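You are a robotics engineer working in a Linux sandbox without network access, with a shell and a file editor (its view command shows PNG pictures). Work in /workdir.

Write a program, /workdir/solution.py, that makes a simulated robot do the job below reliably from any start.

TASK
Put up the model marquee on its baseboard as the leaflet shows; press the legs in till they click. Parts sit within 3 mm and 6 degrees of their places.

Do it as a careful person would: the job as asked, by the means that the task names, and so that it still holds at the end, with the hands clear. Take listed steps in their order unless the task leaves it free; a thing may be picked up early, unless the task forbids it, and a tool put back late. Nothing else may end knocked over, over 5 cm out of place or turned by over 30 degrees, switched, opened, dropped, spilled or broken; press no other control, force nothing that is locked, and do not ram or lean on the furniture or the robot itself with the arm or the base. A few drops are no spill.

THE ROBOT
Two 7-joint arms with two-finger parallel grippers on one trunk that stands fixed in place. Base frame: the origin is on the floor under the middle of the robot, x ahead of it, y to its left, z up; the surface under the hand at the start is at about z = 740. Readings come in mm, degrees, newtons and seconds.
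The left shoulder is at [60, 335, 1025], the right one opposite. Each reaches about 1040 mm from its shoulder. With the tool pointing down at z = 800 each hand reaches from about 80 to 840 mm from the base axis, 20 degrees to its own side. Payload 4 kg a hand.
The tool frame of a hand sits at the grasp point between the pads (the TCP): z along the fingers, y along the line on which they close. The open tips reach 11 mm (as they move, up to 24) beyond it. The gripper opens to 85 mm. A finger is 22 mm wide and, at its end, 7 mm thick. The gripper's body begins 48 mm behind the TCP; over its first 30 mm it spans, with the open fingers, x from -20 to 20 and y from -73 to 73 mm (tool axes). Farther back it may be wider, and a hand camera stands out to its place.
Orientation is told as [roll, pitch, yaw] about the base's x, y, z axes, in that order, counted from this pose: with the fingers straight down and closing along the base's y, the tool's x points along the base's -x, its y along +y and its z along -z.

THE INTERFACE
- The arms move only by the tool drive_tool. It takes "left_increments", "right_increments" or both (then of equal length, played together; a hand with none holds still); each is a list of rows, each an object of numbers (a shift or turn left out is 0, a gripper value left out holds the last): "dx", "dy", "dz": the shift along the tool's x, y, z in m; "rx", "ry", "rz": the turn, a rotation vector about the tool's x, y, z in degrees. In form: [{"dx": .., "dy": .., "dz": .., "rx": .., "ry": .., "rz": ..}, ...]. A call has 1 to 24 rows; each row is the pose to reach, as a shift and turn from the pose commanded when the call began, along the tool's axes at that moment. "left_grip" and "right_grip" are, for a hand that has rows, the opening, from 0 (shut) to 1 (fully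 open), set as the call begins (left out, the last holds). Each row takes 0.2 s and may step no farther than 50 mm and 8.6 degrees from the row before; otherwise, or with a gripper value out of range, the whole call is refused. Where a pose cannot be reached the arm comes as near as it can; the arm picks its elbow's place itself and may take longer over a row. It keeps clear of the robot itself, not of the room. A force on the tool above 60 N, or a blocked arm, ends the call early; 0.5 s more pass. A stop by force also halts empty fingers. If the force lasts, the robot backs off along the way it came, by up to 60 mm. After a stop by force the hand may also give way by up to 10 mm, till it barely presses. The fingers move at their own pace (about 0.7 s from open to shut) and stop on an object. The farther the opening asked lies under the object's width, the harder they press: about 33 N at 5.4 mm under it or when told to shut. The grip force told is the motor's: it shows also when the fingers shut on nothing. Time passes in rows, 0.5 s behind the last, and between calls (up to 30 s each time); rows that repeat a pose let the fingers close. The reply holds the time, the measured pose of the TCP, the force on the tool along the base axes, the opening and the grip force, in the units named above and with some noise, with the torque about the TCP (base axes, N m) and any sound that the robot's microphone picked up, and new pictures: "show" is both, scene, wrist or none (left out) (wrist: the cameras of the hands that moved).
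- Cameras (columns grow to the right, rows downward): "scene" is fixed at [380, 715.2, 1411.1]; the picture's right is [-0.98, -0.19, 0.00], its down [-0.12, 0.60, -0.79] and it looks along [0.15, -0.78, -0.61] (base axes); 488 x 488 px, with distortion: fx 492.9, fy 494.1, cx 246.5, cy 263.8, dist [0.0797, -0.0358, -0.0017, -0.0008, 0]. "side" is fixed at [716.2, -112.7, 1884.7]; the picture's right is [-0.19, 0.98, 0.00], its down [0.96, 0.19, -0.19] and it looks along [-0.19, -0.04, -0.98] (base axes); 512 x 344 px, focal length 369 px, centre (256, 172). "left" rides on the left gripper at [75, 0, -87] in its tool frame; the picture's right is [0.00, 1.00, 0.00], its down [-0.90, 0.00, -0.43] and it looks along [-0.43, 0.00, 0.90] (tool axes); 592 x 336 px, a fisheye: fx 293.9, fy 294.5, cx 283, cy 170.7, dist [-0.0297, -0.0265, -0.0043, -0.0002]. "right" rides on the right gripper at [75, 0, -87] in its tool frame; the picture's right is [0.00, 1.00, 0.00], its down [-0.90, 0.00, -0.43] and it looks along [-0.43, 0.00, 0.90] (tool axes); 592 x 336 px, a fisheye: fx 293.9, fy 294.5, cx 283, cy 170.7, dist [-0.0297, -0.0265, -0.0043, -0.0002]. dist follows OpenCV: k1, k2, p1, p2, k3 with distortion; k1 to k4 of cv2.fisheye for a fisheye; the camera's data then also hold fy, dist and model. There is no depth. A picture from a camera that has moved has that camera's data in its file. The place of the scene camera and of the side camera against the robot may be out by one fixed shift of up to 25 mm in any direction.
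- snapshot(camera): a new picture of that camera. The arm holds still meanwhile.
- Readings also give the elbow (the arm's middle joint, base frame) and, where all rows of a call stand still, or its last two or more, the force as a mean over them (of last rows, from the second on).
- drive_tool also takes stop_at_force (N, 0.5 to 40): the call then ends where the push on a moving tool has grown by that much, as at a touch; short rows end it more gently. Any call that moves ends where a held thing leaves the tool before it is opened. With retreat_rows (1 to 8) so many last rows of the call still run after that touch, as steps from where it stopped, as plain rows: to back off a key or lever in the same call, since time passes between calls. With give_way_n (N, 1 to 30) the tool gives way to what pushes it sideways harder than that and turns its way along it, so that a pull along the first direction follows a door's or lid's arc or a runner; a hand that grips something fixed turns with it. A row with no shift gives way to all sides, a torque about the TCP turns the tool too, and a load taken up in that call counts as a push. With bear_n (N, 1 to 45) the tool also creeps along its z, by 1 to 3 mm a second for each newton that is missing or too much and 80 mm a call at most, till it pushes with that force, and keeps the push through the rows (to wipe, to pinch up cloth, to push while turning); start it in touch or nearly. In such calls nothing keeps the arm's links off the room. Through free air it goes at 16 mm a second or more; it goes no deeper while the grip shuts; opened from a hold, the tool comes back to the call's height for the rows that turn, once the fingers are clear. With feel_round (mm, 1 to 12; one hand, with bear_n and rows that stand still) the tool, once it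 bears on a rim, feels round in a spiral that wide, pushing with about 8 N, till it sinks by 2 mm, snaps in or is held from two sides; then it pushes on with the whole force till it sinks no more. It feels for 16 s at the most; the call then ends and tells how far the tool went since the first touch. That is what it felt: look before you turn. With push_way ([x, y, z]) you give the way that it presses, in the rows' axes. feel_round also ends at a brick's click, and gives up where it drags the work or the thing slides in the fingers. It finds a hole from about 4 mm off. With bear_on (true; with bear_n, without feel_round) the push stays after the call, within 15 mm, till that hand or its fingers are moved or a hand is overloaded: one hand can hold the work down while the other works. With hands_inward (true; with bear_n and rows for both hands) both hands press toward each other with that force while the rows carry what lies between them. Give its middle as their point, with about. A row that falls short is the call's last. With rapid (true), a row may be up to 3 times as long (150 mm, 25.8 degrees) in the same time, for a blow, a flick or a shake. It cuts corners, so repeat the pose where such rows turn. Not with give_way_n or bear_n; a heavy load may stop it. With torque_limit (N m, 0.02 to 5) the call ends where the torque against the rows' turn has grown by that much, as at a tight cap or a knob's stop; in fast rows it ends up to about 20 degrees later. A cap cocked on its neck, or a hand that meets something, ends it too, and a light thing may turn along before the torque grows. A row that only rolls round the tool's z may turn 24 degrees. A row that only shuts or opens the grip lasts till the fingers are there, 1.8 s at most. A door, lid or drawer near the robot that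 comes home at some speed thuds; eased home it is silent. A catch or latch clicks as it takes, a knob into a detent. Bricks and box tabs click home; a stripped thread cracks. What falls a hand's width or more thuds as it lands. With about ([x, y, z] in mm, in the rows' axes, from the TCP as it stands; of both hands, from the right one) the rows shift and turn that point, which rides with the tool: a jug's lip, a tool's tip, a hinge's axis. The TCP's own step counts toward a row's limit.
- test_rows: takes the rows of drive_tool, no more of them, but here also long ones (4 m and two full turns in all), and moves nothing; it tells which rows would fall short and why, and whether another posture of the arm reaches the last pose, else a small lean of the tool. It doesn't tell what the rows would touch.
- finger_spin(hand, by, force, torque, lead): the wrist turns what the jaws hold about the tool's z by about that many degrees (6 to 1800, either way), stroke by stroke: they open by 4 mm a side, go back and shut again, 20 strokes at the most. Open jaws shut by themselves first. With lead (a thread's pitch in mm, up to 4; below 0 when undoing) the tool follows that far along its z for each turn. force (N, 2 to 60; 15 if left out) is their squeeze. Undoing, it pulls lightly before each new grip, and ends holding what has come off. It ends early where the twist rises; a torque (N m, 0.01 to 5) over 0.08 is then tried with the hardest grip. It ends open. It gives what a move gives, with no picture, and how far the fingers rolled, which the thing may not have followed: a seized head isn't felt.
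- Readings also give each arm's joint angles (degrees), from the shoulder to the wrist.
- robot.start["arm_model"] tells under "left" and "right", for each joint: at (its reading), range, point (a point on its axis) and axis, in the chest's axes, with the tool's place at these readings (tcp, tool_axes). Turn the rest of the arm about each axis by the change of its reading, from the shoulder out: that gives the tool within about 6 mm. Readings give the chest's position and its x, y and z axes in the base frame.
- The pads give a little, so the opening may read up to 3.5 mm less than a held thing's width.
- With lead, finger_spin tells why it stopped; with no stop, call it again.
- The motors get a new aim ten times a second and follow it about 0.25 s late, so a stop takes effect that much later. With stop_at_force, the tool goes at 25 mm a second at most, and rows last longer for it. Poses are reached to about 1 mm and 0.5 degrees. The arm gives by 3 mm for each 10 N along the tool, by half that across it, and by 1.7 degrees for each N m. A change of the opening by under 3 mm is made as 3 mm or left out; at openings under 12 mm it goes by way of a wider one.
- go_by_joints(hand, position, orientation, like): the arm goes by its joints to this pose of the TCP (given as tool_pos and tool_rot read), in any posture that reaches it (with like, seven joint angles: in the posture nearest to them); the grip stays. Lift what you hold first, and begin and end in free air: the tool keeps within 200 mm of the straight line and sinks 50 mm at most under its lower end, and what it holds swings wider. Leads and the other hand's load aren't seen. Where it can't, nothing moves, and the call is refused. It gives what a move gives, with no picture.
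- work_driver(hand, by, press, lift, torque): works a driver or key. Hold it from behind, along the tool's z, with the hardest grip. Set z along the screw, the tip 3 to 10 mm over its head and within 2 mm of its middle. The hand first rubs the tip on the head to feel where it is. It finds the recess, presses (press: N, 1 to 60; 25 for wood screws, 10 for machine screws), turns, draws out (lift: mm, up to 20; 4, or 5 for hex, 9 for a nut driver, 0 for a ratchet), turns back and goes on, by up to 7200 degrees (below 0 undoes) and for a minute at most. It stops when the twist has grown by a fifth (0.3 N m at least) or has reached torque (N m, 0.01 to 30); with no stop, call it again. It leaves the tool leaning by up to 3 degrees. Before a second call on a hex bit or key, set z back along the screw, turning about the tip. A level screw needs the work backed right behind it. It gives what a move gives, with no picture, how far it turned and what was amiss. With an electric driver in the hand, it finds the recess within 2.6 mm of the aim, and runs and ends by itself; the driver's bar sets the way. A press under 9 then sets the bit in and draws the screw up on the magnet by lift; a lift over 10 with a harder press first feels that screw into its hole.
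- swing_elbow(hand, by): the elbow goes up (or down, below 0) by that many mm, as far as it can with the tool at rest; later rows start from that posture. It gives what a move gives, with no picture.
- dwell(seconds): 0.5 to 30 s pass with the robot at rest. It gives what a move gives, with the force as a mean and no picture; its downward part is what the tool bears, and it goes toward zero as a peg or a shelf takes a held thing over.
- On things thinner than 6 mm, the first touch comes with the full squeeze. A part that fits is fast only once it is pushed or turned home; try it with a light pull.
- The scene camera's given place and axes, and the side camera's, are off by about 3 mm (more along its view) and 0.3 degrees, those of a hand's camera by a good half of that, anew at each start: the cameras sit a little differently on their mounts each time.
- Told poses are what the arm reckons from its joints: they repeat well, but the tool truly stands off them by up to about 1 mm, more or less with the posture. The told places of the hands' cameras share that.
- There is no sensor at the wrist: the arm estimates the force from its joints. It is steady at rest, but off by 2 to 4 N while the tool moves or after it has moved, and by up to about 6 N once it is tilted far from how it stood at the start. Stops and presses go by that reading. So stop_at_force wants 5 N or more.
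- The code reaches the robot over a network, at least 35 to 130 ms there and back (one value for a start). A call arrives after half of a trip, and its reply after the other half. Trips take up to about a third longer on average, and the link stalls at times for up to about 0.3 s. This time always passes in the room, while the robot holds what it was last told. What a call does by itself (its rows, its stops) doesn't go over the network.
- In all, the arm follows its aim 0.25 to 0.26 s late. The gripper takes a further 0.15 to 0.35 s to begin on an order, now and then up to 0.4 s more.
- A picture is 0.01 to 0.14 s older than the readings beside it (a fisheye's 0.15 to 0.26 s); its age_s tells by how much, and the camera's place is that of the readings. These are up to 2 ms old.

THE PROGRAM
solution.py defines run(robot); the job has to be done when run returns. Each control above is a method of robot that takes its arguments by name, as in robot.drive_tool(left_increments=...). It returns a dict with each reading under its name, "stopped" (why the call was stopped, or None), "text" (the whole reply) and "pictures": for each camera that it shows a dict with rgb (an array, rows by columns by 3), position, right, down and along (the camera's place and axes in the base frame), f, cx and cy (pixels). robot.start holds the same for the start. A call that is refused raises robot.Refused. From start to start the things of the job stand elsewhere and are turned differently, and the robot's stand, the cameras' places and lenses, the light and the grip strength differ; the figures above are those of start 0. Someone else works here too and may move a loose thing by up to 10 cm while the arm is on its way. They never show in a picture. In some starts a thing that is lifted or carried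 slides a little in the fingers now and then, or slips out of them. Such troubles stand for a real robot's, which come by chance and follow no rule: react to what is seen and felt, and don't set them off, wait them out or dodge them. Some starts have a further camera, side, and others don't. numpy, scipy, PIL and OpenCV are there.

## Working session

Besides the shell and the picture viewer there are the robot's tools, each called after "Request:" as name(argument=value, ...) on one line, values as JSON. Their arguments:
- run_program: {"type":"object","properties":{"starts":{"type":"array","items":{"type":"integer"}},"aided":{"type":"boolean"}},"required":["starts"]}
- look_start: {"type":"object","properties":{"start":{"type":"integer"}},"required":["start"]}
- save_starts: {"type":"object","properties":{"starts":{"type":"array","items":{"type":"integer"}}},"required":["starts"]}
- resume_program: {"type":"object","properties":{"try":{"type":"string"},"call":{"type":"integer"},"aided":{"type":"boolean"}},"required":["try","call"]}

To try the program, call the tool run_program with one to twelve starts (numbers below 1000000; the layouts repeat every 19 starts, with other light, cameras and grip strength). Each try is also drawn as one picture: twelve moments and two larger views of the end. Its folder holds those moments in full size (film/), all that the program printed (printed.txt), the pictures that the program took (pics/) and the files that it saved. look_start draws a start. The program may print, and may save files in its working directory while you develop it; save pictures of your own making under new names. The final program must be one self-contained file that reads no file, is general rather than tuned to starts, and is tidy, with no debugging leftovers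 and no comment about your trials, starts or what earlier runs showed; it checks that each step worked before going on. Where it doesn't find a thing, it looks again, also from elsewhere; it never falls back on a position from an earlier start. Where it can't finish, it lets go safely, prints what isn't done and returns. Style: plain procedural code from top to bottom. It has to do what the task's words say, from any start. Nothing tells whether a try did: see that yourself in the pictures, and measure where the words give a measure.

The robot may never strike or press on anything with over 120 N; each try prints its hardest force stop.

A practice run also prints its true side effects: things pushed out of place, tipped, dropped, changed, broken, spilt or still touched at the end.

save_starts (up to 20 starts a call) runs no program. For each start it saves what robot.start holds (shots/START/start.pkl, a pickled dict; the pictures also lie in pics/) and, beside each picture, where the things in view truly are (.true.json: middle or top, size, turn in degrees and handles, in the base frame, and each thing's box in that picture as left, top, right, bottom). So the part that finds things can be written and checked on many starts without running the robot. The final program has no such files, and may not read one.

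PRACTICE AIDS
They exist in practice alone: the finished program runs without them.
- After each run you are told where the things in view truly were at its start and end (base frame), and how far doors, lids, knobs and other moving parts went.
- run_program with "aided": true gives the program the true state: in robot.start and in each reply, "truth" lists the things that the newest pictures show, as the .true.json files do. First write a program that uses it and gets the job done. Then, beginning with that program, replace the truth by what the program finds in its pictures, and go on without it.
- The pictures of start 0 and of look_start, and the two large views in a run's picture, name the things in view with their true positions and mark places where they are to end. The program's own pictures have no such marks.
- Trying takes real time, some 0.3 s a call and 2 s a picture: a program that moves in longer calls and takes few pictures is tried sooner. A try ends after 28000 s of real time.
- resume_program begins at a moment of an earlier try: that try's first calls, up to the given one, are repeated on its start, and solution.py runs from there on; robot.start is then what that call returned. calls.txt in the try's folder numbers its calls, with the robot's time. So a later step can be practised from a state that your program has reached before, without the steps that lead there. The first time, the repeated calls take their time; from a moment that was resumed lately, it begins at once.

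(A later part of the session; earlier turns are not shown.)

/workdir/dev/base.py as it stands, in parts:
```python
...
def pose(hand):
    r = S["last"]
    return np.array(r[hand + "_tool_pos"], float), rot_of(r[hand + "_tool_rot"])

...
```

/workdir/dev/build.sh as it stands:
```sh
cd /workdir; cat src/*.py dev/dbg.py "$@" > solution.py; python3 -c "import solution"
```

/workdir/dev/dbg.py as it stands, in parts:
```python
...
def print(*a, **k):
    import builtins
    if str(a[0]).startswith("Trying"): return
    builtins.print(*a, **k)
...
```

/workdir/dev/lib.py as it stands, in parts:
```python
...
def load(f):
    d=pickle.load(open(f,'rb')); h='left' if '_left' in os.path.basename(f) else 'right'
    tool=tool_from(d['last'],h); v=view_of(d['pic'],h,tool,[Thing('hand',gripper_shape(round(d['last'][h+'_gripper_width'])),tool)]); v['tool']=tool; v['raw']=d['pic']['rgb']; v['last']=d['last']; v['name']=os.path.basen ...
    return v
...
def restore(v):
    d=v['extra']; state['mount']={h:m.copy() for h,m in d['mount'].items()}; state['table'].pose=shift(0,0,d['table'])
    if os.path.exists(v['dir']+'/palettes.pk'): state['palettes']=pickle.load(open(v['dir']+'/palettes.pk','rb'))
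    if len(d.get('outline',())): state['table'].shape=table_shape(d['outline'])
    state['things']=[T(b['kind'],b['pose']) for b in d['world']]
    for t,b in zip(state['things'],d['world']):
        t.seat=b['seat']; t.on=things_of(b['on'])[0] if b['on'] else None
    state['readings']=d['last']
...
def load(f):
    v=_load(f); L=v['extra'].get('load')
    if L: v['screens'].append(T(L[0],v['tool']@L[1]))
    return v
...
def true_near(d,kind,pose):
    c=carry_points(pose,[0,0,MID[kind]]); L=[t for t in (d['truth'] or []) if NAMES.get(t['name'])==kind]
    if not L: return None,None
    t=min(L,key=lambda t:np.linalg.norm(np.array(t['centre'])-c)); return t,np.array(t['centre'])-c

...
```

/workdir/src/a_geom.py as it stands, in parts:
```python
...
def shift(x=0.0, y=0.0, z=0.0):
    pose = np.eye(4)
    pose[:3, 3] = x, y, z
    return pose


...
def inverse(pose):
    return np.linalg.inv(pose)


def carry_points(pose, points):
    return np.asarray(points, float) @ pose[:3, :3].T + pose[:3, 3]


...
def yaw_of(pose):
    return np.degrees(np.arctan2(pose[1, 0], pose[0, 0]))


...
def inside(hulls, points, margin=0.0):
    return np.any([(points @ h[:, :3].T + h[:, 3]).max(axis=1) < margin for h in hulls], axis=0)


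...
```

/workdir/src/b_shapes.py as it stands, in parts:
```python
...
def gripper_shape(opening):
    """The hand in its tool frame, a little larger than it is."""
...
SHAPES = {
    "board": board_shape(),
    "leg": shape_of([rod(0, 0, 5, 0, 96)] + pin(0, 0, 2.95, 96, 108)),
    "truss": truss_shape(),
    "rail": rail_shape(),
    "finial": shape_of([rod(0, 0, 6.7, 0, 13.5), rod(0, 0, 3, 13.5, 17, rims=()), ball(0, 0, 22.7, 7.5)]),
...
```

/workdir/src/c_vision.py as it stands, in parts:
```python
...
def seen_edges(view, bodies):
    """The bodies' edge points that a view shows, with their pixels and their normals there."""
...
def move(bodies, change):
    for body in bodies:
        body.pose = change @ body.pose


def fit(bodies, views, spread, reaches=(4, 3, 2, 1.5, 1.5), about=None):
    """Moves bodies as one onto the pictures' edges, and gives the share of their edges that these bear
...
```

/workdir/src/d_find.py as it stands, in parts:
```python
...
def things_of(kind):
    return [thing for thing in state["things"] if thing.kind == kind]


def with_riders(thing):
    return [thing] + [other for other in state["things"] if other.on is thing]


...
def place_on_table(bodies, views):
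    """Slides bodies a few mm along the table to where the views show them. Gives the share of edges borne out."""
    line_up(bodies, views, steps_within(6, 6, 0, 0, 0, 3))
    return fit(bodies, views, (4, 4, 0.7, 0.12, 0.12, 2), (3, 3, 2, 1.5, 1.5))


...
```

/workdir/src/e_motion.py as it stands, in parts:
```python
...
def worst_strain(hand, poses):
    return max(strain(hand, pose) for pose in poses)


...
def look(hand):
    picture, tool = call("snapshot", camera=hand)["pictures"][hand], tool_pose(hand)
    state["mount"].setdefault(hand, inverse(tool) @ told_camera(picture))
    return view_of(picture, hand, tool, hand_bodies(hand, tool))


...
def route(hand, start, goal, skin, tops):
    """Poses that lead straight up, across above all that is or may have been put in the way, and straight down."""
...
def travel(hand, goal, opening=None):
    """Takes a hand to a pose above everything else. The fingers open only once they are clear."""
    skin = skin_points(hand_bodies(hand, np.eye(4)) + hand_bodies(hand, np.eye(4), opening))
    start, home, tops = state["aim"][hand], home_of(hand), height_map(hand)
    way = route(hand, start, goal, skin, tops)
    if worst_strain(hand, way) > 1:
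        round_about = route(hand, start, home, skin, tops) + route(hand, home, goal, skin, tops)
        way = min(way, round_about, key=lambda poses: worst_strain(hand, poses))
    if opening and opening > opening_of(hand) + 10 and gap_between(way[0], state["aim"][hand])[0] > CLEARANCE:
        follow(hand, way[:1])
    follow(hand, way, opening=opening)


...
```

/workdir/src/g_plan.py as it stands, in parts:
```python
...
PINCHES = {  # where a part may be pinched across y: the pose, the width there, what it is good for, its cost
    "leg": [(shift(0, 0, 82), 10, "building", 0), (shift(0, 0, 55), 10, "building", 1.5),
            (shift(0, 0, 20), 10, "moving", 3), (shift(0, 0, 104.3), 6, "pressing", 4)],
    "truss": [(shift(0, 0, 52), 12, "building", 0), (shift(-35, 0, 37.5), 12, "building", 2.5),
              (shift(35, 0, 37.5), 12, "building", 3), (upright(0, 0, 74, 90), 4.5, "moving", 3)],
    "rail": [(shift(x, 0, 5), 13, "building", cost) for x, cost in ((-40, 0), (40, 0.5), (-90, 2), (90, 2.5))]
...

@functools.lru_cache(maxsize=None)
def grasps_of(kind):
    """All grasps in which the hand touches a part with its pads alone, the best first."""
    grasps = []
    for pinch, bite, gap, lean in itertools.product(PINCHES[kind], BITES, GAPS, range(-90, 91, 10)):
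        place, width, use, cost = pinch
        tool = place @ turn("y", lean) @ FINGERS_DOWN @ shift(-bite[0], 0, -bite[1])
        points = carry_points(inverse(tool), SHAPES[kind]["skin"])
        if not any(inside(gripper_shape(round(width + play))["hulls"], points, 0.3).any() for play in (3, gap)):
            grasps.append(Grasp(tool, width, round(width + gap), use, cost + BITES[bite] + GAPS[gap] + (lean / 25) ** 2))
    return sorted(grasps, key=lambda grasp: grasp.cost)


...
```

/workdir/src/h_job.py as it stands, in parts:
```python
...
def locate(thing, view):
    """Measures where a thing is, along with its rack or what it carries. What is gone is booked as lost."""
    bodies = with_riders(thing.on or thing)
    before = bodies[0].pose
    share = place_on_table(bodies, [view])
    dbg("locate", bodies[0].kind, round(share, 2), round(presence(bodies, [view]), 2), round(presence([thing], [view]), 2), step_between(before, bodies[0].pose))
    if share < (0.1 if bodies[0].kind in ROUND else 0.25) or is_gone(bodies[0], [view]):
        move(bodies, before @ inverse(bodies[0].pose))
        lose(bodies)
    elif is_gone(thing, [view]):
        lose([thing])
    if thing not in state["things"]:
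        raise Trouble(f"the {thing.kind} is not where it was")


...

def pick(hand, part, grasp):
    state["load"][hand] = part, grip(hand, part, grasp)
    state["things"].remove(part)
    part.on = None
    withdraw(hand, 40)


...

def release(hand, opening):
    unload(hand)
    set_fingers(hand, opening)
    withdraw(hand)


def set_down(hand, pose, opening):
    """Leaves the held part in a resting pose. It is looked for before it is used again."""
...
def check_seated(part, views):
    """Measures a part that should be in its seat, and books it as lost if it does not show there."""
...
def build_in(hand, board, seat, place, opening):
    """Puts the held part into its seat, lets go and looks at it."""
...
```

```bash
cd /workdir/dev; cat > l1.py <<'E'
from lib import *
R={}
for f in sorted(glob.glob('/workdir/runs/010_*/s*insert-build_in.pkl'))[int(sys.argv[1])::2]:
    v=load(f); restore(v); d=v['extra']; kind=d['load'][0]
    if kind not in ('bay','rail','truss'): continue
    board,=things_of('board'); B=with_riders(board); p0=board.pose
    def err():
        t,e=true_near(d,'board',board.pose)
        return np.r_[e[:2],(t['yaw']-yaw_of(board.pose)+90)%180-90] if t else np.full(3,np.nan)
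    e0=err()
    a=fit(B,[v],(4,4,.7,.12,.12,2),(3,3,2,1.5,1.5)); ea=err(); move(B,p0@inverse(board.pose))
    b=place_on_table(B,[v]); eb=err()
    if kind=='bay' or abs(a-b)>0.02 or np.abs(eb).max()>1.5: print(f.split('/')[3][9:],v['name'][1:5],kind,e0,round(a,2),ea,round(b,2),eb,len(seen_edges(v,B)[0]))
E
export OMP_NUM_THREADS=1; python3 l1.py 0 > /tmp/a & python3 l1.py 1 > /tmp/b; wait; sort /tmp/a /tmp/b
```

```text
11 0287 bay [-0.71  0.19  0.3 ] 0.51 [-0.85  0.37  0.29] 0.51 [-0.85  0.37  0.29] 694
11 0300 bay [-0.85  0.37  0.29] 0.54 [-1.13  0.37  0.27] 0.54 [-1.13  0.37  0.27] 707
19 0339 bay [0.65 0.12 0.07] 0.59 [-0.12  0.63  0.1 ] 0.59 [-0.13  0.63  0.1 ] 50
19 0352 bay [-0.13  0.63  0.1 ] 0.53 [-1.14  0.43  0.18] 0.53 [-1.14  0.42  0.17] 973
21 0276 bay [0.2  0.43 0.39] 0.54 [0.56 0.11 0.44] 0.54 [0.56 0.11 0.44] 684
21 0289 bay [0.56 0.11 0.44] 0.58 [0.44 0.87 0.54] 0.58 [0.44 0.87 0.54] 699
22 0282 bay [-0.17  0.97  0.53] 0.56 [-0.55  1.1   0.63] 0.56 [-0.55  1.1   0.63] 302
22 0295 bay [-0.55  1.1   0.63] 0.6 [-1.08  0.91  0.49] 0.6 [-1.08  0.91  0.49] 804
23 0303 bay [-0.12  0.04  0.17] 0.52 [-0.1   0.87  0.22] 0.52 [-0.1   0.87  0.22] 42
23 0316 bay [-0.1   0.87  0.22] 0.59 [-0.48  0.55 -0.03] 0.59 [-0.48  0.55 -0.03] 801
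24 0301 bay [ 0.56 -0.09  0.55] 0.55 [0.81 0.08 0.5 ] 0.55 [0.81 0.08 0.49] 501
24 0314 bay [0.81 0.08 0.49] 0.49 [ 0.92 -0.22  0.58] 0.49 [ 0.91 -0.28  0.58] 693
25 0156 truss [-1.03  0.19 -0.7 ] 0.59 [-1.66 -0.26 -0.83] 0.59 [-1.66 -0.26 -0.83] 1660
25 0180 rail [ 0.09  0.65 -0.73] 0.48 [-0.31  1.5  -0.65] 0.48 [-0.38  1.52 -0.66] 940
25 0280 bay [ 0.06  0.64 -0.77] 0.51 [-0.35  1.01 -0.84] 0.51 [-0.35  1.01 -0.84] 680
25 0294 bay [-0.35  1.01 -0.84] 0.51 [-0.39  0.93 -1.04] 0.51 [-0.39  0.93 -1.04] 704
27 0314 bay [-0.21  0.09 -0.37] 0.36 [ 0.08  0.15 -0.33] 0.44 [ 0.18  0.06 -3.39] 22
27 0341 bay [ 1.1  -0.38 -1.15] 0.5 [ 0.06  0.24 -0.52] 0.5 [ 0.06  0.24 -0.52] 896
27 0354 bay [-0.57  0.49 -0.14] 0.53 [ 0.02  0.12 -0.55] 0.53 [ 0.02  0.12 -0.55] 898
27 0358 bay [ 0.02  0.12 -0.55] 0.48 [-0.11 -0.1  -0.53] 0.48 [-0.11 -0.1  -0.53] 860
27 0360 bay [ 0.02  0.12 -0.55] 0.48 [ 0.31  0.22 -0.43] 0.48 [ 0.31  0.22 -0.43] 905
27 0377 bay [ 0.31  0.22 -0.43] 0.49 [-0.12  0.96 -0.6 ] 0.48 [-0.15  1.11 -0.6 ] 1139
```

```bash
cd /workdir; python3 - <<'E'
import re
def sub(f,a,b):
    s=open(f).read(); assert s.count(a)==1,(f,a,s.count(a)); open(f,'w').write(s.replace(a,b))
sub('src/h_job.py','''    before = bodies[0].pose
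    share = place_on_table(bodies, [view])
''','''    if len(seen_edges(view, bodies)[0]) < 15 * len(bodies):
        return
    before = bodies[0].pose
    share = place_on_table(bodies, [view])
''')
sub('src/h_job.py','''    """Measures where a thing is, along with its rack or what it carries. What is gone is booked as lost."""''','''    """Measures a thing that is in sight, along with its rack or what it carries. What is gone is booked as lost."""''')
sub('src/h_job.py','''    release(hand, opening)
    part.pose, part.on = board.pose @ place, board
    if part.kind != "leg":
        check_seated(part, [look(hand)])
''','''    release(hand, opening)
    view = look(hand)
    locate(board, view)
    part.pose, part.on = board.pose @ place, board
    if part.kind != "leg":
        check_seated(part, [view])
''')
sub('src/h_job.py','''            pick(hand, part, grasp)
            if direct:
                return build_in(hand, board, seat, inverse(board.pose) @ end, grasp.opening)
''','''            place = inverse(board.pose) @ end
            pick(hand, part, grasp)
            if direct:
                return build_in(hand, board, seat, place, grasp.opening)
''')
sub('src/e_motion.py','''    if worst_strain(hand, way) > 1:
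        round_about = route(hand, start, home, skin, tops) + route(hand, home, goal, skin, tops)
        way = min(way, round_about, key=lambda poses: worst_strain(hand, poses))
''','''    leaving, arriving = (shift(*0.5 * (home - pose)[:3, 3]) @ pose for pose in (start, goal))
    for stops in ([start, home, goal], [start, leaving, arriving, goal], [start, leaving, home, arriving, goal]):
        if worst_strain(hand, way) > 1:
            round_about = [pose for pair in zip(stops, stops[1:]) for pose in route(hand, *pair, skin, tops)]
            way = min(way, round_about, key=lambda poses: worst_strain(hand, poses))
''')
sub('src/g_plan.py','''@functools.lru_cache(maxsize=None)
def grasps_of(kind):''','''def clashes(shape, other, pose):
    """Whether a shape meets another that has a pose in its frame."""
    return (inside(shape["hulls"], carry_points(pose, other["skin"]), 0.3).any()
            or inside(other["hulls"], carry_points(inverse(pose), shape["skin"]), 0.3).any())


@functools.lru_cache(maxsize=None)
def grasps_of(kind):''')
sub('src/g_plan.py','''        points = carry_points(inverse(tool), SHAPES[kind]["skin"])
        if not any(inside(gripper_shape(round(width + play))["hulls"], points, 0.3).any() for play in (3, gap)):
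''','''        if not any(clashes(SHAPES[kind], gripper_shape(round(width + play)), tool) for play in (3, gap)):
''')
E
cd dev; cat > g2.py <<'E'
from lib import *
for kind in PINCHES:
    G=grasps_of(kind); best={}
    for g in G:
        lean=round(np.degrees(np.arctan2(g.pose[2,0],-g.pose[2,2]))) 
        if g.use!='moving': best.setdefault((g.use,abs(lean)),(np.round(g.pose[[0,2],3],1).tolist(),round(g.cost,1)))
    print(kind,len(G),sorted(best.items()))
E
python3 g2.py
```

```text
leg 704 [(('building', 0), ([0.0, 92.0], 0.0)), (('building', 10), ([-1.7, 91.8], 0.2)), (('building', 20), ([-3.4, 91.4], 0.6)), (('building', 30), ([-5.0, 90.7], 1.4)), (('building', 40), ([-6.4, 89.7], 2.6)), (('building', 50), ([-7.7, 88.4], 4.0)), (('building', 60), ([-8.7, 87.0], 5.8)), (('building', 70), ([-9.4, 85.4], 7.8)), (('building', 80), ([-9.8, 83.7], 10.2)), (('building', 90), ([-10.0, 82.0], 13.0)), (('pressing', 0), ([0.0, 121.3], 4.6)), (('pressing', 10), ([-3.5, 124.0], 5.7)), (('pressing', 20), ([-6.8, 123.1], 6.1)), (('pressing', 30), ([-10.0, 121.6], 6.9)), (('pressing', 40), ([-19.6, 115.2], 9.1)), (('pressing', 50), ([10.9, 123.9], 10.5)), (('pressing', 60), ([14.2, 121.7], 12.3)), (('pressing', 70), ([17.0, 119.0], 14.3)), (('pressing', 80), ([19.3, 115.8], 16.7)), (('pressing', 90), ([21.0, 112.3], 19.5))]
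truss 718 [(('building', 0), ([0.0, 62.0], 0.0)), (('building', 10), ([-1.7, 61.8], 0.2)), (('building', 20), ([-3.4, 61.4], 0.6)), (('building', 30), ([-5.0, 60.7], 1.4)), (('building', 40), ([-6.4, 59.7], 2.6)), (('building', 50), ([-7.7, 58.4], 4.0)), (('building', 60), ([-8.7, 57.0], 5.8)), (('building', 70), ([-9.4, 55.4], 7.8)), (('building', 80), ([-9.8, 53.7], 10.2)), (('building', 90), ([-20.0, 52.0], 14.5))]
rail 2292 [(('building', 0), ([-40.0, 15.0], 0.0)), (('building', 10), ([-41.7, 14.8], 0.2)), (('building', 20), ([-43.4, 14.4], 0.6)), (('building', 30), ([-45.0, 13.7], 1.4)), (('building', 40), ([-46.4, 12.7], 2.6)), (('building', 50), ([-47.7, 11.4], 4.0)), (('building', 60), ([-48.7, 10.0], 5.8)), (('building', 70), ([-99.4, 8.4], 9.8)), (('building', 80), ([-99.8, 6.7], 12.2)), (('building', 90), ([-100.0, 5.0], 15.0))]
finial 228 [(('building', 0), ([0.0, 32.7], 0.0)), (('building', 10), ([-1.7, 32.5], 0.2)), (('building', 20), ([-3.4, 32.1], 0.6)), (('building', 30), ([-5.0, 31.4], 1.4)), (('building', 40), ([-6.4, 30.4], 2.6)), (('building', 50), ([-7.7, 29.1], 4.0)), (('building', 60), ([-8.7, 27.7], 5.8)), (('building', 70), ([-9.4, 26.1], 7.8)), (('building', 80), ([-9.8, 24.4], 10.2)), (('building', 90), ([-10.0, 22.7], 13.0))]
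bay 78 [(('building', 0), ([0.0, 88.5], 0.3)), (('building', 10), ([-3.0, 91.7], 0.8)), (('building', 20), ([-5.8, 91.0], 1.2)), (('building', 30), ([-10.0, 92.3], 2.9)), (('building', 40), ([-12.9, 90.3], 4.1)), (('building', 50), ([-15.3, 87.9], 5.5)), (('building', 60), ([14.2, 92.4], 8.3)), (('building', 70), ([17.0, 89.7], 10.3)), (('building', 80), ([19.3, 86.5], 12.7))]
```

```bash
cd /workdir; sed -i 's/^BITES = .*/BITES = {  # where on the pads the part is pinched: cost\n    (0, 10): 0, (0, 13.5): 0.3, (0, 17): 0.6, (0, 18.5): 1, (0, 20): 1.5, (-8, 21): 2.5, (8, 21): 2.5,\n}/' src/g_plan.py; bash dev/build.sh dev/drop.py; cd dev; export OMP_NUM_THREADS=1; python3 p1.py 0 > /tmp/a & python3 p1.py 1 > /tmp/b; wait; sort -n /tmp/a /tmp/b
```

```text
0 59 lL10/0.0 lL20/0.0 lR10/0.0 lR10/0.0 lR0/0.0 lR10/0.0 tL-30/0.3 tL-20/0.0 tL-10/0.0 rR-20/1.5 rR0/1.1 rR-10/0.0 fL10/0.0 fR20/0.0 fR10/0.0 bR30/1.0 bR20/0.6
1 54 lL20/0.0 lR10/0.0 lR10/0.0 lR0/0.0 lR10/0.0 lR10/0.0 tR-30/0.0 tL-20/0.0 tL-10/0.0 rR-10/1.1 rR0/1.1 rR0/0.0 fR20/0.0 fR10/0.0 fR0/0.0 bR20/0.6 bR20/0.6
2 15 lL0/0.0 lL10/0.0 lR0/0.0 lR0/0.0 lR0/0.0 lR0/0.0 tL-10/0.0 tL0/0.0 tL0/0.0 rL-10/1.1 rL0/1.1 rL0/0.0 fL0/0.0 fL10/0.0 fR10/0.0 bR0/0.3 bR0/0.3
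3 19 lL10/0.0 lR10/0.0 lR10/0.0 lR10/0.0 lR10/0.0 lL10/0.0 tL-20/0.0 tL-10/0.0 tL0/0.0 rR-10/1.5 rR0/1.1 rR-10/0.0 fL0/0.0 fL10/0.0 fR10/0.0 bR20/0.6 bR10/0.6
4 39 lR20/0.0 lR20/0.0 lR10/0.0 lR0/0.0 lR0/0.0 lR0/0.0 tR-30/0.3 tL-30/0.3 tL20/0.0 rR20/2.0 rR0/1.1 rR-10/0.0 fR20/0.0 fR10/0.0 fR10/0.0 bR20/0.6 bR10/0.6
5 17 lL0/0.0 lL10/0.0 lR10/0.0 lR0/0.0 lR10/0.0 lL10/0.0 tL-10/0.3 tL0/0.3 tL0/0.0 rL-10/1.1 rL0/1.1 rL0/0.0 fL20/0.3 fR0/0.0 fR0/0.0 bR10/0.6 bR0/0.3
6 15 lL0/0.0 lR0/0.0 lR0/0.0 lR0/0.0 lR0/0.0 lR0/0.0 tR-10/0.0 tL-10/0.0 tL0/0.0 rR0/1.1 rR0/1.1 rR-10/0.0 fR10/0.3 fR0/0.0 fR10/0.0 bR0/0.3 bR0/0.3
7 17 lL0/0.0 lL10/0.0 lR0/0.0 lR0/0.0 lR0/0.0 lR0/0.0 tR-20/0.0 tL0/0.3 tL0/0.0 rL-10/1.1 rL0/1.1 rL0/0.0 fL0/0.3 fR10/0.3 fR10/0.0 bR0/0.3 bR0/0.3
8 45 lL20/0.0 lR20/0.0 lR20/0.0 lL0/0.0 lL10/0.0 lL20/0.0 tR-30/0.3 tL-30/0.0 tL-10/0.0 rL-40/3.0 rR0/1.1 rL20/0.8 fL10/0.0 fR20/0.0 fR20/0.0 bR40/1.5 bR30/1.0
9 27 lR20/0.0 lR10/0.0 lR10/0.0 lR0/0.0 lR0/0.0 lR0/0.0 tR-30/0.0 tR-30/0.3 tL-10/0.0 rR-10/1.5 rR0/1.1 rR-10/0.0 fR10/0.0 fR10/0.0 fR0/0.3 bR10/0.6 bR0/0.3
10 35 lL10/0.0 lR10/0.0 lR10/0.0 lR0/0.0 lR10/0.0 lR10/0.0 tR-30/0.0 tL-10/0.0 tL0/0.0 rL20/2.0 rL10/1.1 rL-10/0.0 fL0/0.0 fR10/0.0 fR10/0.0 bR20/0.6 bR0/0.3
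11 14 lL0/0.0 lL10/0.0 lR0/0.0 lR0/0.0 lR0/0.0 lR0/0.0 tR-20/0.0 tL0/0.3 tL0/0.0 rL-10/1.1 rL-10/0.0 rL-10/0.0 fL0/0.3 fL0/0.0 fR-10/0.3 bR0/0.3 bR0/0.3
12 24 lL10/0.0 lR10/0.0 lR10/0.0 lR10/0.0 lR10/0.0 lR20/0.0 tR-40/-0.0 tL-20/0.0 tL0/0.0 rR-10/1.5 rR0/1.1 rR0/0.0 fR10/0.0 fR0/0.0 fR0/0.0 bR10/0.6 bR10/0.6
13 20 lL0/0.0 lL10/0.0 lR0/0.0 lR0/0.0 lR0/0.0 lR0/0.0 tR-10/0.0 tL0/0.3 tL0/0.0 rR0/1.1 rR0/1.1 rR0/0.0 fR10/0.0 fR10/0.0 fR-10/0.0 bR0/0.3 bR0/0.3
14 14 lL0/0.0 lL0/0.0 lR10/0.0 lL0/0.0 lL0/0.0 lL0/0.0 tL-20/0.3 tL0/0.3 tL0/0.0 rL0/1.1 rL0/1.1 rL0/0.0 fL0/0.0 fL0/0.0 fR10/0.3 bR0/0.3 bR0/0.3
15 20 lL0/0.0 lL10/0.0 lR0/0.0 lR10/0.0 lR10/0.0 lL0/0.0 tL-20/0.0 tL0/0.0 tL0/0.0 rR0/1.1 rR0/1.1 rR0/0.0 fR10/0.0 fR0/0.0 fR0/0.0 bR10/0.6 bR0/0.3
16 16 lL0/0.0 lL10/0.0 lR10/0.0 lL0/0.0 lL0/0.0 lL0/0.0 tL-10/0.0 tL0/0.3 tL0/0.0 rL-10/1.5 rL0/1.1 rL-10/0.0 fL0/0.0 fL10/0.0 fR0/0.3 bR20/0.6 bR0/0.3
17 25 lR10/0.0 lR10/0.0 lR0/0.0 lR0/0.0 lR0/0.0 lR10/0.0 tR-20/0.3 tR-20/0.0 tL-10/0.0 rR-10/1.1 rR0/1.1 rR0/0.0 fR10/0.0 fR0/0.0 fR0/0.0 bR0/0.3 bR0/0.3
18 18 lL0/0.0 lL0/0.0 lL20/0.0 lL0/0.0 lL0/0.0 lL0/0.0 tL-10/0.0 tL0/0.3 tL0/0.0 rL0/1.1 rL0/1.1 rL0/0.0 fL0/0.0 fR10/0.0 fR-10/0.0 bR20/0.6 bR10/0.6
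```

Request:
run_program(starts=[30,31,32,33,34,35,36,37], aided=true)

```text
start 30: the program crashed; ended at 930 s after 422 calls; force stops 0; side effects: none; picture: runs/011_start30/film.png
truly, at the start (base frame, mm): model baseboard middle [525.0, -50.0, 757.0], turned -89.0 degrees; roof truss middle [570.0, 283.0, 792.0], turned -112.0 degrees; roof truss middle [549.0, 232.0, 792.0], turned -112.0 degrees; roof truss middle [529.0, 181.0, 792.0], turned -112.0 degrees; roof rail middle [262.0, -64.0, 760.0], turned -93.0 degrees; roof rail middle [295.0, -65.0, 760.0], turned -93.0 degrees; roof rail middle [328.0, -67.0, 760.0], turned -93.0 degrees; ball finial middle [338.0, -269.0, 755.0], turned 3.0 degrees; ball finial middle [380.0, -52.0, 755.0], turned 127.0 degrees; ball finial middle [297.0, -272.0, 755.0], turned -15.0 degrees; striped roof bay middle [465.0, -300.0, 780.0], turned 76.0 degrees; striped roof bay middle [458.0, -549.0, 780.0], turned 143.0 degrees; marquee leg middle [328.0, 232.0, 800.0], turned -93.0 degrees; marquee leg middle [326.0, 182.0, 800.0], turned -93.0 degrees; marquee leg middle [324.0, 132.0, 800.0], turned -93.0 degrees; marquee leg middle [279.0, 234.0, 800.0], turned -93.0 degrees
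truly, at the end (base frame, mm): model baseboard middle [525.0, -50.0, 757.0], turned -89.0 degrees; roof truss middle [526.0, -50.0, 895.0], turned 91.0 degrees; roof truss middle [525.0, 65.0, 895.0], turned 91.0 degrees; roof truss middle [527.0, -165.0, 895.0], turned -89.0 degrees; roof rail middle [526.0, -50.0, 920.0], turned -89.0 degrees; roof rail middle [451.0, -50.0, 880.0], turned -89.0 degrees; roof rail middle [601.0, -48.0, 880.0], turned -89.0 degrees; ball finial middle [396.0, -228.0, 747.0], turned -121.0 degrees; ball finial middle [526.0, -50.0, 940.0], turned 85.0 degrees; ball finial middle [525.0, 65.0, 940.0], turned 6.0 degrees; striped roof bay middle [464.0, -300.0, 780.0], turned 76.0 degrees; striped roof bay middle [458.0, -549.0, 780.0], turned 143.0 degrees; marquee leg middle [452.0, -166.0, 812.0], turned -37.0 degrees; marquee leg middle [600.0, -49.0, 812.0], turned -60.0 degrees; marquee leg middle [599.0, 66.0, 812.0], turned -59.0 degrees; marquee leg middle [450.0, -51.0, 812.0], turned -121.0 degrees
dev guard

start 31: the program crashed; ended at 380 s after 139 calls; force stops 0; side effects: none; picture: runs/011_start31/film.png
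truly, at the start (base frame, mm): model baseboard middle [612.0, -82.0, 757.0], turned -85.0 degrees; roof truss middle [689.0, 258.0, 792.0], turned -101.0 degrees; roof truss middle [679.0, 204.0, 792.0], turned -101.0 degrees; roof truss middle [669.0, 150.0, 792.0], turned -101.0 degrees; roof rail middle [391.0, -87.0, 760.0], turned -91.0 degrees; roof rail middle [424.0, -87.0, 760.0], turned -91.0 degrees; roof rail middle [457.0, -88.0, 760.0], turned -91.0 degrees; ball finial middle [413.0, -371.0, 755.0], turned -28.0 degrees; ball finial middle [395.0, -446.0, 755.0], turned 120.0 degrees; ball finial middle [432.0, -314.0, 755.0], turned 178.0 degrees; striped roof bay middle [658.0, -334.0, 780.0], turned -97.0 degrees; striped roof bay middle [695.0, -535.0, 780.0], turned 34.0 degrees; marquee leg middle [472.0, 257.0, 800.0], turned -91.0 degrees; marquee leg middle [471.0, 207.0, 800.0], turned -91.0 degrees; marquee leg middle [471.0, 157.0, 800.0], turned -91.0 degrees; marquee leg middle [422.0, 258.0, 800.0], turned -91.0 degrees
truly, at the end (base frame, mm): model baseboard middle [612.0, -82.0, 757.0], turned -85.0 degrees; roof truss middle [689.0, 258.0, 792.0], turned -101.0 degrees; roof truss middle [679.0, 204.0, 792.0], turned -101.0 degrees; roof truss middle [669.0, 150.0, 792.0], turned -101.0 degrees; roof rail middle [391.0, -87.0, 760.0], turned -91.0 degrees; roof rail middle [424.0, -87.0, 760.0], turned -91.0 degrees; roof rail middle [457.0, -88.0, 760.0], turned -91.0 degrees; ball finial middle [413.0, -371.0, 755.0], turned -28.0 degrees; ball finial middle [395.0, -446.0, 755.0], turned 120.0 degrees; ball finial middle [432.0, -314.0, 755.0], turned 178.0 degrees; striped roof bay middle [658.0, -334.0, 780.0], turned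 -97.0 degrees; striped roof bay middle [695.0, -535.0, 780.0], turned 34.0 degrees; marquee leg middle [537.0, -88.0, 812.0], turned -97.0 degrees; marquee leg middle [528.0, 27.0, 812.0], turned -70.0 degrees; marquee leg middle [687.0, -76.0, 812.0], turned -142.0 degrees; marquee leg middle [678.0, 39.0, 812.0], turned -55.0 degrees
dev guard

start 32: the program crashed; ended at 609 s after 264 calls; force stops 0; side effects: none; picture: runs/011_start32/film.png
truly, at the start (base frame, mm): model baseboard middle [509.0, -103.0, 757.0], turned -91.0 degrees; roof truss middle [592.0, 215.0, 792.0], turned -79.0 degrees; roof truss middle [603.0, 161.0, 792.0], turned -79.0 degrees; roof truss middle [614.0, 107.0, 792.0], turned -79.0 degrees; roof rail middle [272.0, -104.0, 760.0], turned -83.0 degrees; roof rail middle [305.0, -100.0, 760.0], turned -83.0 degrees; roof rail middle [338.0, -96.0, 760.0], turned -83.0 degrees; ball finial middle [331.0, -256.0, 755.0], turned 24.0 degrees; ball finial middle [352.0, -423.0, 755.0], turned -13.0 degrees; ball finial middle [352.0, -339.0, 755.0], turned 88.0 degrees; striped roof bay middle [506.0, -346.0, 780.0], turned -76.0 degrees; striped roof bay middle [473.0, -571.0, 780.0], turned -10.0 degrees; marquee leg middle [323.0, 199.0, 800.0], turned -77.0 degrees; marquee leg middle [334.0, 150.0, 800.0], turned -77.0 degrees; marquee leg middle [346.0, 102.0, 800.0], turned -77.0 degrees; marquee leg middle [274.0, 187.0, 800.0], turned -77.0 degrees
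truly, at the end (base frame, mm): model baseboard middle [510.0, -103.0, 757.0], turned -91.0 degrees; roof truss middle [511.0, 73.0, 759.0], turned 89.0 degrees; roof truss middle [510.0, -104.0, 895.0], turned -91.0 degrees; roof truss middle [508.0, -218.0, 895.0], turned -91.0 degrees; roof rail middle [272.0, -104.0, 760.0], turned -83.0 degrees; roof rail middle [305.0, -100.0, 760.0], turned -83.0 degrees; roof rail middle [337.0, -96.0, 760.0], turned -82.0 degrees; ball finial middle [331.0, -256.0, 755.0], turned 24.0 degrees; ball finial middle [352.0, -423.0, 755.0], turned -13.0 degrees; ball finial middle [352.0, -339.0, 755.0], turned 88.0 degrees; striped roof bay middle [504.0, -350.0, 780.0], turned -74.0 degrees; striped roof bay middle [473.0, -571.0, 780.0], turned -10.0 degrees; marquee leg middle [435.0, -102.0, 812.0], turned -60.0 degrees; marquee leg middle [437.0, 13.0, 812.0], turned -59.0 degrees; marquee leg middle [586.0, 10.0, 812.0], turned -45.0 degrees; marquee leg middle [583.0, -220.0, 812.0], turned -136.0 degrees
dev guard

start 33: the program crashed; ended at 394 s after 139 calls; force stops 0; side effects: none; picture: runs/011_start33/film.png
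truly, at the start (base frame, mm): model baseboard middle [546.0, 3.0, 757.0], turned -79.0 degrees; roof truss middle [555.0, 359.0, 792.0], turned -92.0 degrees; roof truss middle [552.0, 304.0, 792.0], turned -92.0 degrees; roof truss middle [550.0, 249.0, 792.0], turned -92.0 degrees; roof rail middle [300.0, -14.0, 760.0], turned -90.0 degrees; roof rail middle [333.0, -14.0, 760.0], turned -90.0 degrees; roof rail middle [366.0, -14.0, 760.0], turned -90.0 degrees; ball finial middle [343.0, -411.0, 755.0], turned -114.0 degrees; ball finial middle [314.0, -175.0, 755.0], turned 56.0 degrees; ball finial middle [367.0, -169.0, 755.0], turned -26.0 degrees; striped roof bay middle [563.0, -238.0, 780.0], turned -84.0 degrees; striped roof bay middle [533.0, -417.0, 780.0], turned 32.0 degrees; marquee leg middle [417.0, 386.0, 800.0], turned -89.0 degrees; marquee leg middle [418.0, 336.0, 800.0], turned -89.0 degrees; marquee leg middle [418.0, 286.0, 800.0], turned -89.0 degrees; marquee leg middle [367.0, 385.0, 800.0], turned -89.0 degrees
truly, at the end (base frame, mm): model baseboard middle [546.0, 3.0, 757.0], turned -79.0 degrees; roof truss middle [555.0, 359.0, 792.0], turned -92.0 degrees; roof truss middle [552.0, 304.0, 792.0], turned -92.0 degrees; roof truss middle [550.0, 249.0, 792.0], turned -92.0 degrees; roof rail middle [300.0, -14.0, 760.0], turned -90.0 degrees; roof rail middle [333.0, -14.0, 760.0], turned -90.0 degrees; roof rail middle [366.0, -14.0, 760.0], turned -90.0 degrees; ball finial middle [343.0, -411.0, 755.0], turned -114.0 degrees; ball finial middle [314.0, -175.0, 755.0], turned 56.0 degrees; ball finial middle [367.0, -169.0, 755.0], turned -26.0 degrees; striped roof bay middle [563.0, -238.0, 780.0], turned -84.0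 degrees; striped roof bay middle [533.0, -417.0, 780.0], turned 32.0 degrees; marquee leg middle [619.0, 18.0, 812.0], turned -109.0 degrees; marquee leg middle [472.0, -11.0, 812.0], turned -123.0 degrees; marquee leg middle [597.0, 131.0, 812.0], turned -67.0 degrees; marquee leg middle [642.0, -95.0, 812.0], turned -80.0 degrees
dev guard

start 34: the program crashed; ended at 1260 s after 509 calls; force stops 0; side effects: none; picture: runs/011_start34/film.png
truly, at the start (base frame, mm): model baseboard middle [561.0, -35.0, 757.0], turned -96.0 degrees; roof truss middle [589.0, 277.0, 792.0], turned -89.0 degrees; roof truss middle [590.0, 222.0, 792.0], turned -89.0 degrees; roof truss middle [590.0, 167.0, 792.0], turned -89.0 degrees; roof rail middle [335.0, -48.0, 760.0], turned -86.0 degrees; roof rail middle [368.0, -46.0, 760.0], turned -86.0 degrees; roof rail middle [401.0, -43.0, 760.0], turned -86.0 degrees; ball finial middle [382.0, -302.0, 755.0], turned -140.0 degrees; ball finial middle [422.0, -328.0, 755.0], turned -43.0 degrees; ball finial middle [356.0, -512.0, 755.0], turned 46.0 degrees; striped roof bay middle [575.0, -281.0, 780.0], turned -98.0 degrees; striped roof bay middle [553.0, -459.0, 780.0], turned 33.0 degrees; marquee leg middle [368.0, 300.0, 800.0], turned -75.0 degrees; marquee leg middle [381.0, 252.0, 800.0], turned -75.0 degrees; marquee leg middle [393.0, 203.0, 800.0], turned -75.0 degrees; marquee leg middle [320.0, 287.0, 800.0], turned -75.0 degrees
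truly, at the end (base frame, mm): model baseboard middle [562.0, -35.0, 757.0], turned -96.0 degrees; roof truss middle [562.0, -35.0, 895.0], turned -95.0 degrees; roof truss middle [573.0, 79.0, 895.0], turned 85.0 degrees; roof truss middle [551.0, -150.0, 895.0], turned -96.0 degrees; roof rail middle [487.0, -28.0, 880.0], turned -95.0 degrees; roof rail middle [562.0, -35.0, 920.0], turned -96.0 degrees; roof rail middle [637.0, -42.0, 880.0], turned 85.0 degrees; ball finial middle [562.0, -35.0, 940.0], turned -167.0 degrees; ball finial middle [554.0, -93.0, 765.0], turned 29.0 degrees; ball finial middle [573.0, 79.0, 940.0], turned 38.0 degrees; striped roof bay middle [575.0, -281.0, 780.0], turned -98.0 degrees; striped roof bay middle [553.0, -459.0, 780.0], turned 33.0 degrees; marquee leg middle [476.0, -142.0, 812.0], turned -97.0 degrees; marquee leg middle [498.0, 87.0, 812.0], turned 153.0 degrees; marquee leg middle [648.0, 72.0, 812.0], turned -50.0 degrees; marquee leg middle [487.0, -28.0, 812.0], turned -65.0 degrees
dev guard

start 35: the program crashed; ended at 802 s after 305 calls; force stops 0; side effects: none; picture: runs/011_start35/film.png
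truly, at the start (base frame, mm): model baseboard middle [592.0, 33.0, 757.0], turned -92.0 degrees; roof truss middle [597.0, 388.0, 792.0], turned -61.0 degrees; roof truss middle [624.0, 340.0, 792.0], turned -61.0 degrees; roof truss middle [651.0, 292.0, 792.0], turned -61.0 degrees; roof rail middle [358.0, 22.0, 760.0], turned -89.0 degrees; roof rail middle [391.0, 23.0, 760.0], turned -89.0 degrees; roof rail middle [424.0, 24.0, 760.0], turned -89.0 degrees; ball finial middle [389.0, -242.0, 755.0], turned -162.0 degrees; ball finial middle [371.0, -149.0, 755.0], turned 64.0 degrees; ball finial middle [483.0, -328.0, 755.0], turned -131.0 degrees; striped roof bay middle [606.0, -215.0, 780.0], turned 98.0 degrees; striped roof bay middle [679.0, -413.0, 780.0], turned -47.0 degrees; marquee leg middle [411.0, 341.0, 800.0], turned -81.0 degrees; marquee leg middle [420.0, 291.0, 800.0], turned -81.0 degrees; marquee leg middle [428.0, 242.0, 800.0], turned -81.0 degrees; marquee leg middle [362.0, 332.0, 800.0], turned -81.0 degrees
truly, at the end (base frame, mm): model baseboard middle [592.0, 33.0, 757.0], turned -92.0 degrees; roof truss middle [596.0, 148.0, 895.0], turned -91.0 degrees; roof truss middle [593.0, 33.0, 895.0], turned -91.0 degrees; roof truss middle [590.0, -82.0, 895.0], turned -91.0 degrees; roof rail middle [496.0, 28.0, 763.0], turned -90.0 degrees; roof rail middle [518.0, 35.0, 880.0], turned -91.0 degrees; roof rail middle [668.0, 31.0, 880.0], turned 89.0 degrees; ball finial middle [389.0, -242.0, 755.0], turned -162.0 degrees; ball finial middle [371.0, -149.0, 755.0], turned 64.0 degrees; ball finial middle [483.0, -328.0, 755.0], turned -131.0 degrees; striped roof bay middle [606.0, -215.0, 780.0], turned 98.0 degrees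; striped roof bay middle [679.0, -413.0, 780.0], turned -47.0 degrees; marquee leg middle [667.0, 31.0, 812.0], turned -61.0 degrees; marquee leg middle [520.0, 150.0, 812.0], turned -79.0 degrees; marquee leg middle [664.0, -84.0, 812.0], turned -76.0 degrees; marquee leg middle [517.0, 35.0, 812.0], turned -89.0 degrees
dev guard

start 36: the program crashed; ended at 755 s after 302 calls; force stops 0; side effects: none; picture: runs/011_start36/film.png
truly, at the start (base frame, mm): model baseboard middle [609.0, -134.0, 757.0], turned -90.0 degrees; roof truss middle [621.0, 194.0, 792.0], turned -64.0 degrees; roof truss middle [645.0, 144.0, 792.0], turned -64.0 degrees; roof truss middle [669.0, 94.0, 792.0], turned -64.0 degrees; roof rail middle [370.0, -68.0, 760.0], turned -80.0 degrees; roof rail middle [403.0, -62.0, 760.0], turned -80.0 degrees; roof rail middle [435.0, -57.0, 760.0], turned -80.0 degrees; ball finial middle [389.0, -403.0, 755.0], turned -125.0 degrees; ball finial middle [405.0, -525.0, 755.0], turned -46.0 degrees; ball finial middle [384.0, -309.0, 755.0], turned 31.0 degrees; striped roof bay middle [606.0, -377.0, 780.0], turned -95.0 degrees; striped roof bay middle [537.0, -590.0, 780.0], turned 26.0 degrees; marquee leg middle [436.0, 223.0, 800.0], turned -80.0 degrees; marquee leg middle [445.0, 174.0, 800.0], turned -80.0 degrees; marquee leg middle [454.0, 125.0, 800.0], turned -80.0 degrees; marquee leg middle [386.0, 214.0, 800.0], turned -80.0 degrees
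truly, at the end (base frame, mm): model baseboard middle [610.0, -134.0, 757.0], turned -90.0 degrees; roof truss middle [611.0, -19.0, 895.0], turned -90.0 degrees; roof truss middle [609.0, -249.0, 895.0], turned -90.0 degrees; roof truss middle [610.0, -134.0, 895.0], turned -90.0 degrees; roof rail middle [685.0, -134.0, 880.0], turned 90.0 degrees; roof rail middle [546.0, -122.0, 887.0], turned -91.0 degrees; roof rail middle [534.0, -134.0, 880.0], turned -91.0 degrees; ball finial middle [389.0, -403.0, 755.0], turned -125.0 degrees; ball finial middle [405.0, -525.0, 755.0], turned -46.0 degrees; ball finial middle [384.0, -309.0, 755.0], turned 31.0 degrees; striped roof bay middle [604.0, -382.0, 780.0], turned -92.0 degrees; striped roof bay middle [537.0, -590.0, 780.0], turned 26.0 degrees; marquee leg middle [534.0, -249.0, 812.0], turned -54.0 degrees; marquee leg middle [536.0, -19.0, 812.0], turned -78.0 degrees; marquee leg middle [686.0, -20.0, 812.0], turned -166.0 degrees; marquee leg middle [685.0, -135.0, 812.0], turned -120.0 degrees
dev guard

start 37: the program crashed; ended at 547 s after 233 calls; force stops 0; side effects: none; picture: runs/011_start37/film.png
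truly, at the start (base frame, mm): model baseboard middle [576.0, 52.0, 757.0], turned 105.0 degrees; roof truss middle [576.0, 407.0, 792.0], turned -78.0 degrees; roof truss middle [587.0, 353.0, 792.0], turned -78.0 degrees; roof truss middle [598.0, 299.0, 792.0], turned -78.0 degrees; roof rail middle [313.0, 101.0, 760.0], turned -94.0 degrees; roof rail middle [346.0, 99.0, 760.0], turned -94.0 degrees; roof rail middle [379.0, 96.0, 760.0], turned -94.0 degrees; ball finial middle [364.0, -245.0, 755.0], turned 134.0 degrees; ball finial middle [360.0, -353.0, 755.0], turned 8.0 degrees; ball finial middle [445.0, -339.0, 755.0], turned 116.0 degrees; striped roof bay middle [584.0, -210.0, 780.0], turned -85.0 degrees; striped roof bay middle [592.0, -390.0, 780.0], turned -96.0 degrees; marquee leg middle [415.0, 388.0, 800.0], turned -98.0 degrees; marquee leg middle [408.0, 339.0, 800.0], turned -98.0 degrees; marquee leg middle [401.0, 289.0, 800.0], turned -98.0 degrees; marquee leg middle [366.0, 396.0, 800.0], turned -98.0 degrees
truly, at the end (base frame, mm): model baseboard middle [576.0, 51.0, 757.0], turned 105.0 degrees; roof truss middle [576.0, 51.0, 895.0], turned 105.0 degrees; roof truss middle [595.0, 247.0, 759.0], turned -78.0 degrees; roof truss middle [605.0, -60.0, 895.0], turned -75.0 degrees; roof rail middle [313.0, 101.0, 760.0], turned -94.0 degrees; roof rail middle [346.0, 99.0, 760.0], turned -94.0 degrees; roof rail middle [379.0, 96.0, 760.0], turned -94.0 degrees; ball finial middle [364.0, -245.0, 755.0], turned 134.0 degrees; ball finial middle [360.0, -353.0, 755.0], turned 8.0 degrees; ball finial middle [445.0, -339.0, 755.0], turned 116.0 degrees; striped roof bay middle [584.0, -210.0, 780.0], turned -85.0 degrees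; striped roof bay middle [592.0, -390.0, 780.0], turned -96.0 degrees; marquee leg middle [648.0, 71.0, 812.0], turned -120.0 degrees; marquee leg middle [618.0, 182.0, 812.0], turned -90.0 degrees; marquee leg middle [533.0, -79.0, 812.0], turned 45.0 degrees; marquee leg middle [473.0, 143.0, 812.0], turned -136.0 degrees
dev guard
```

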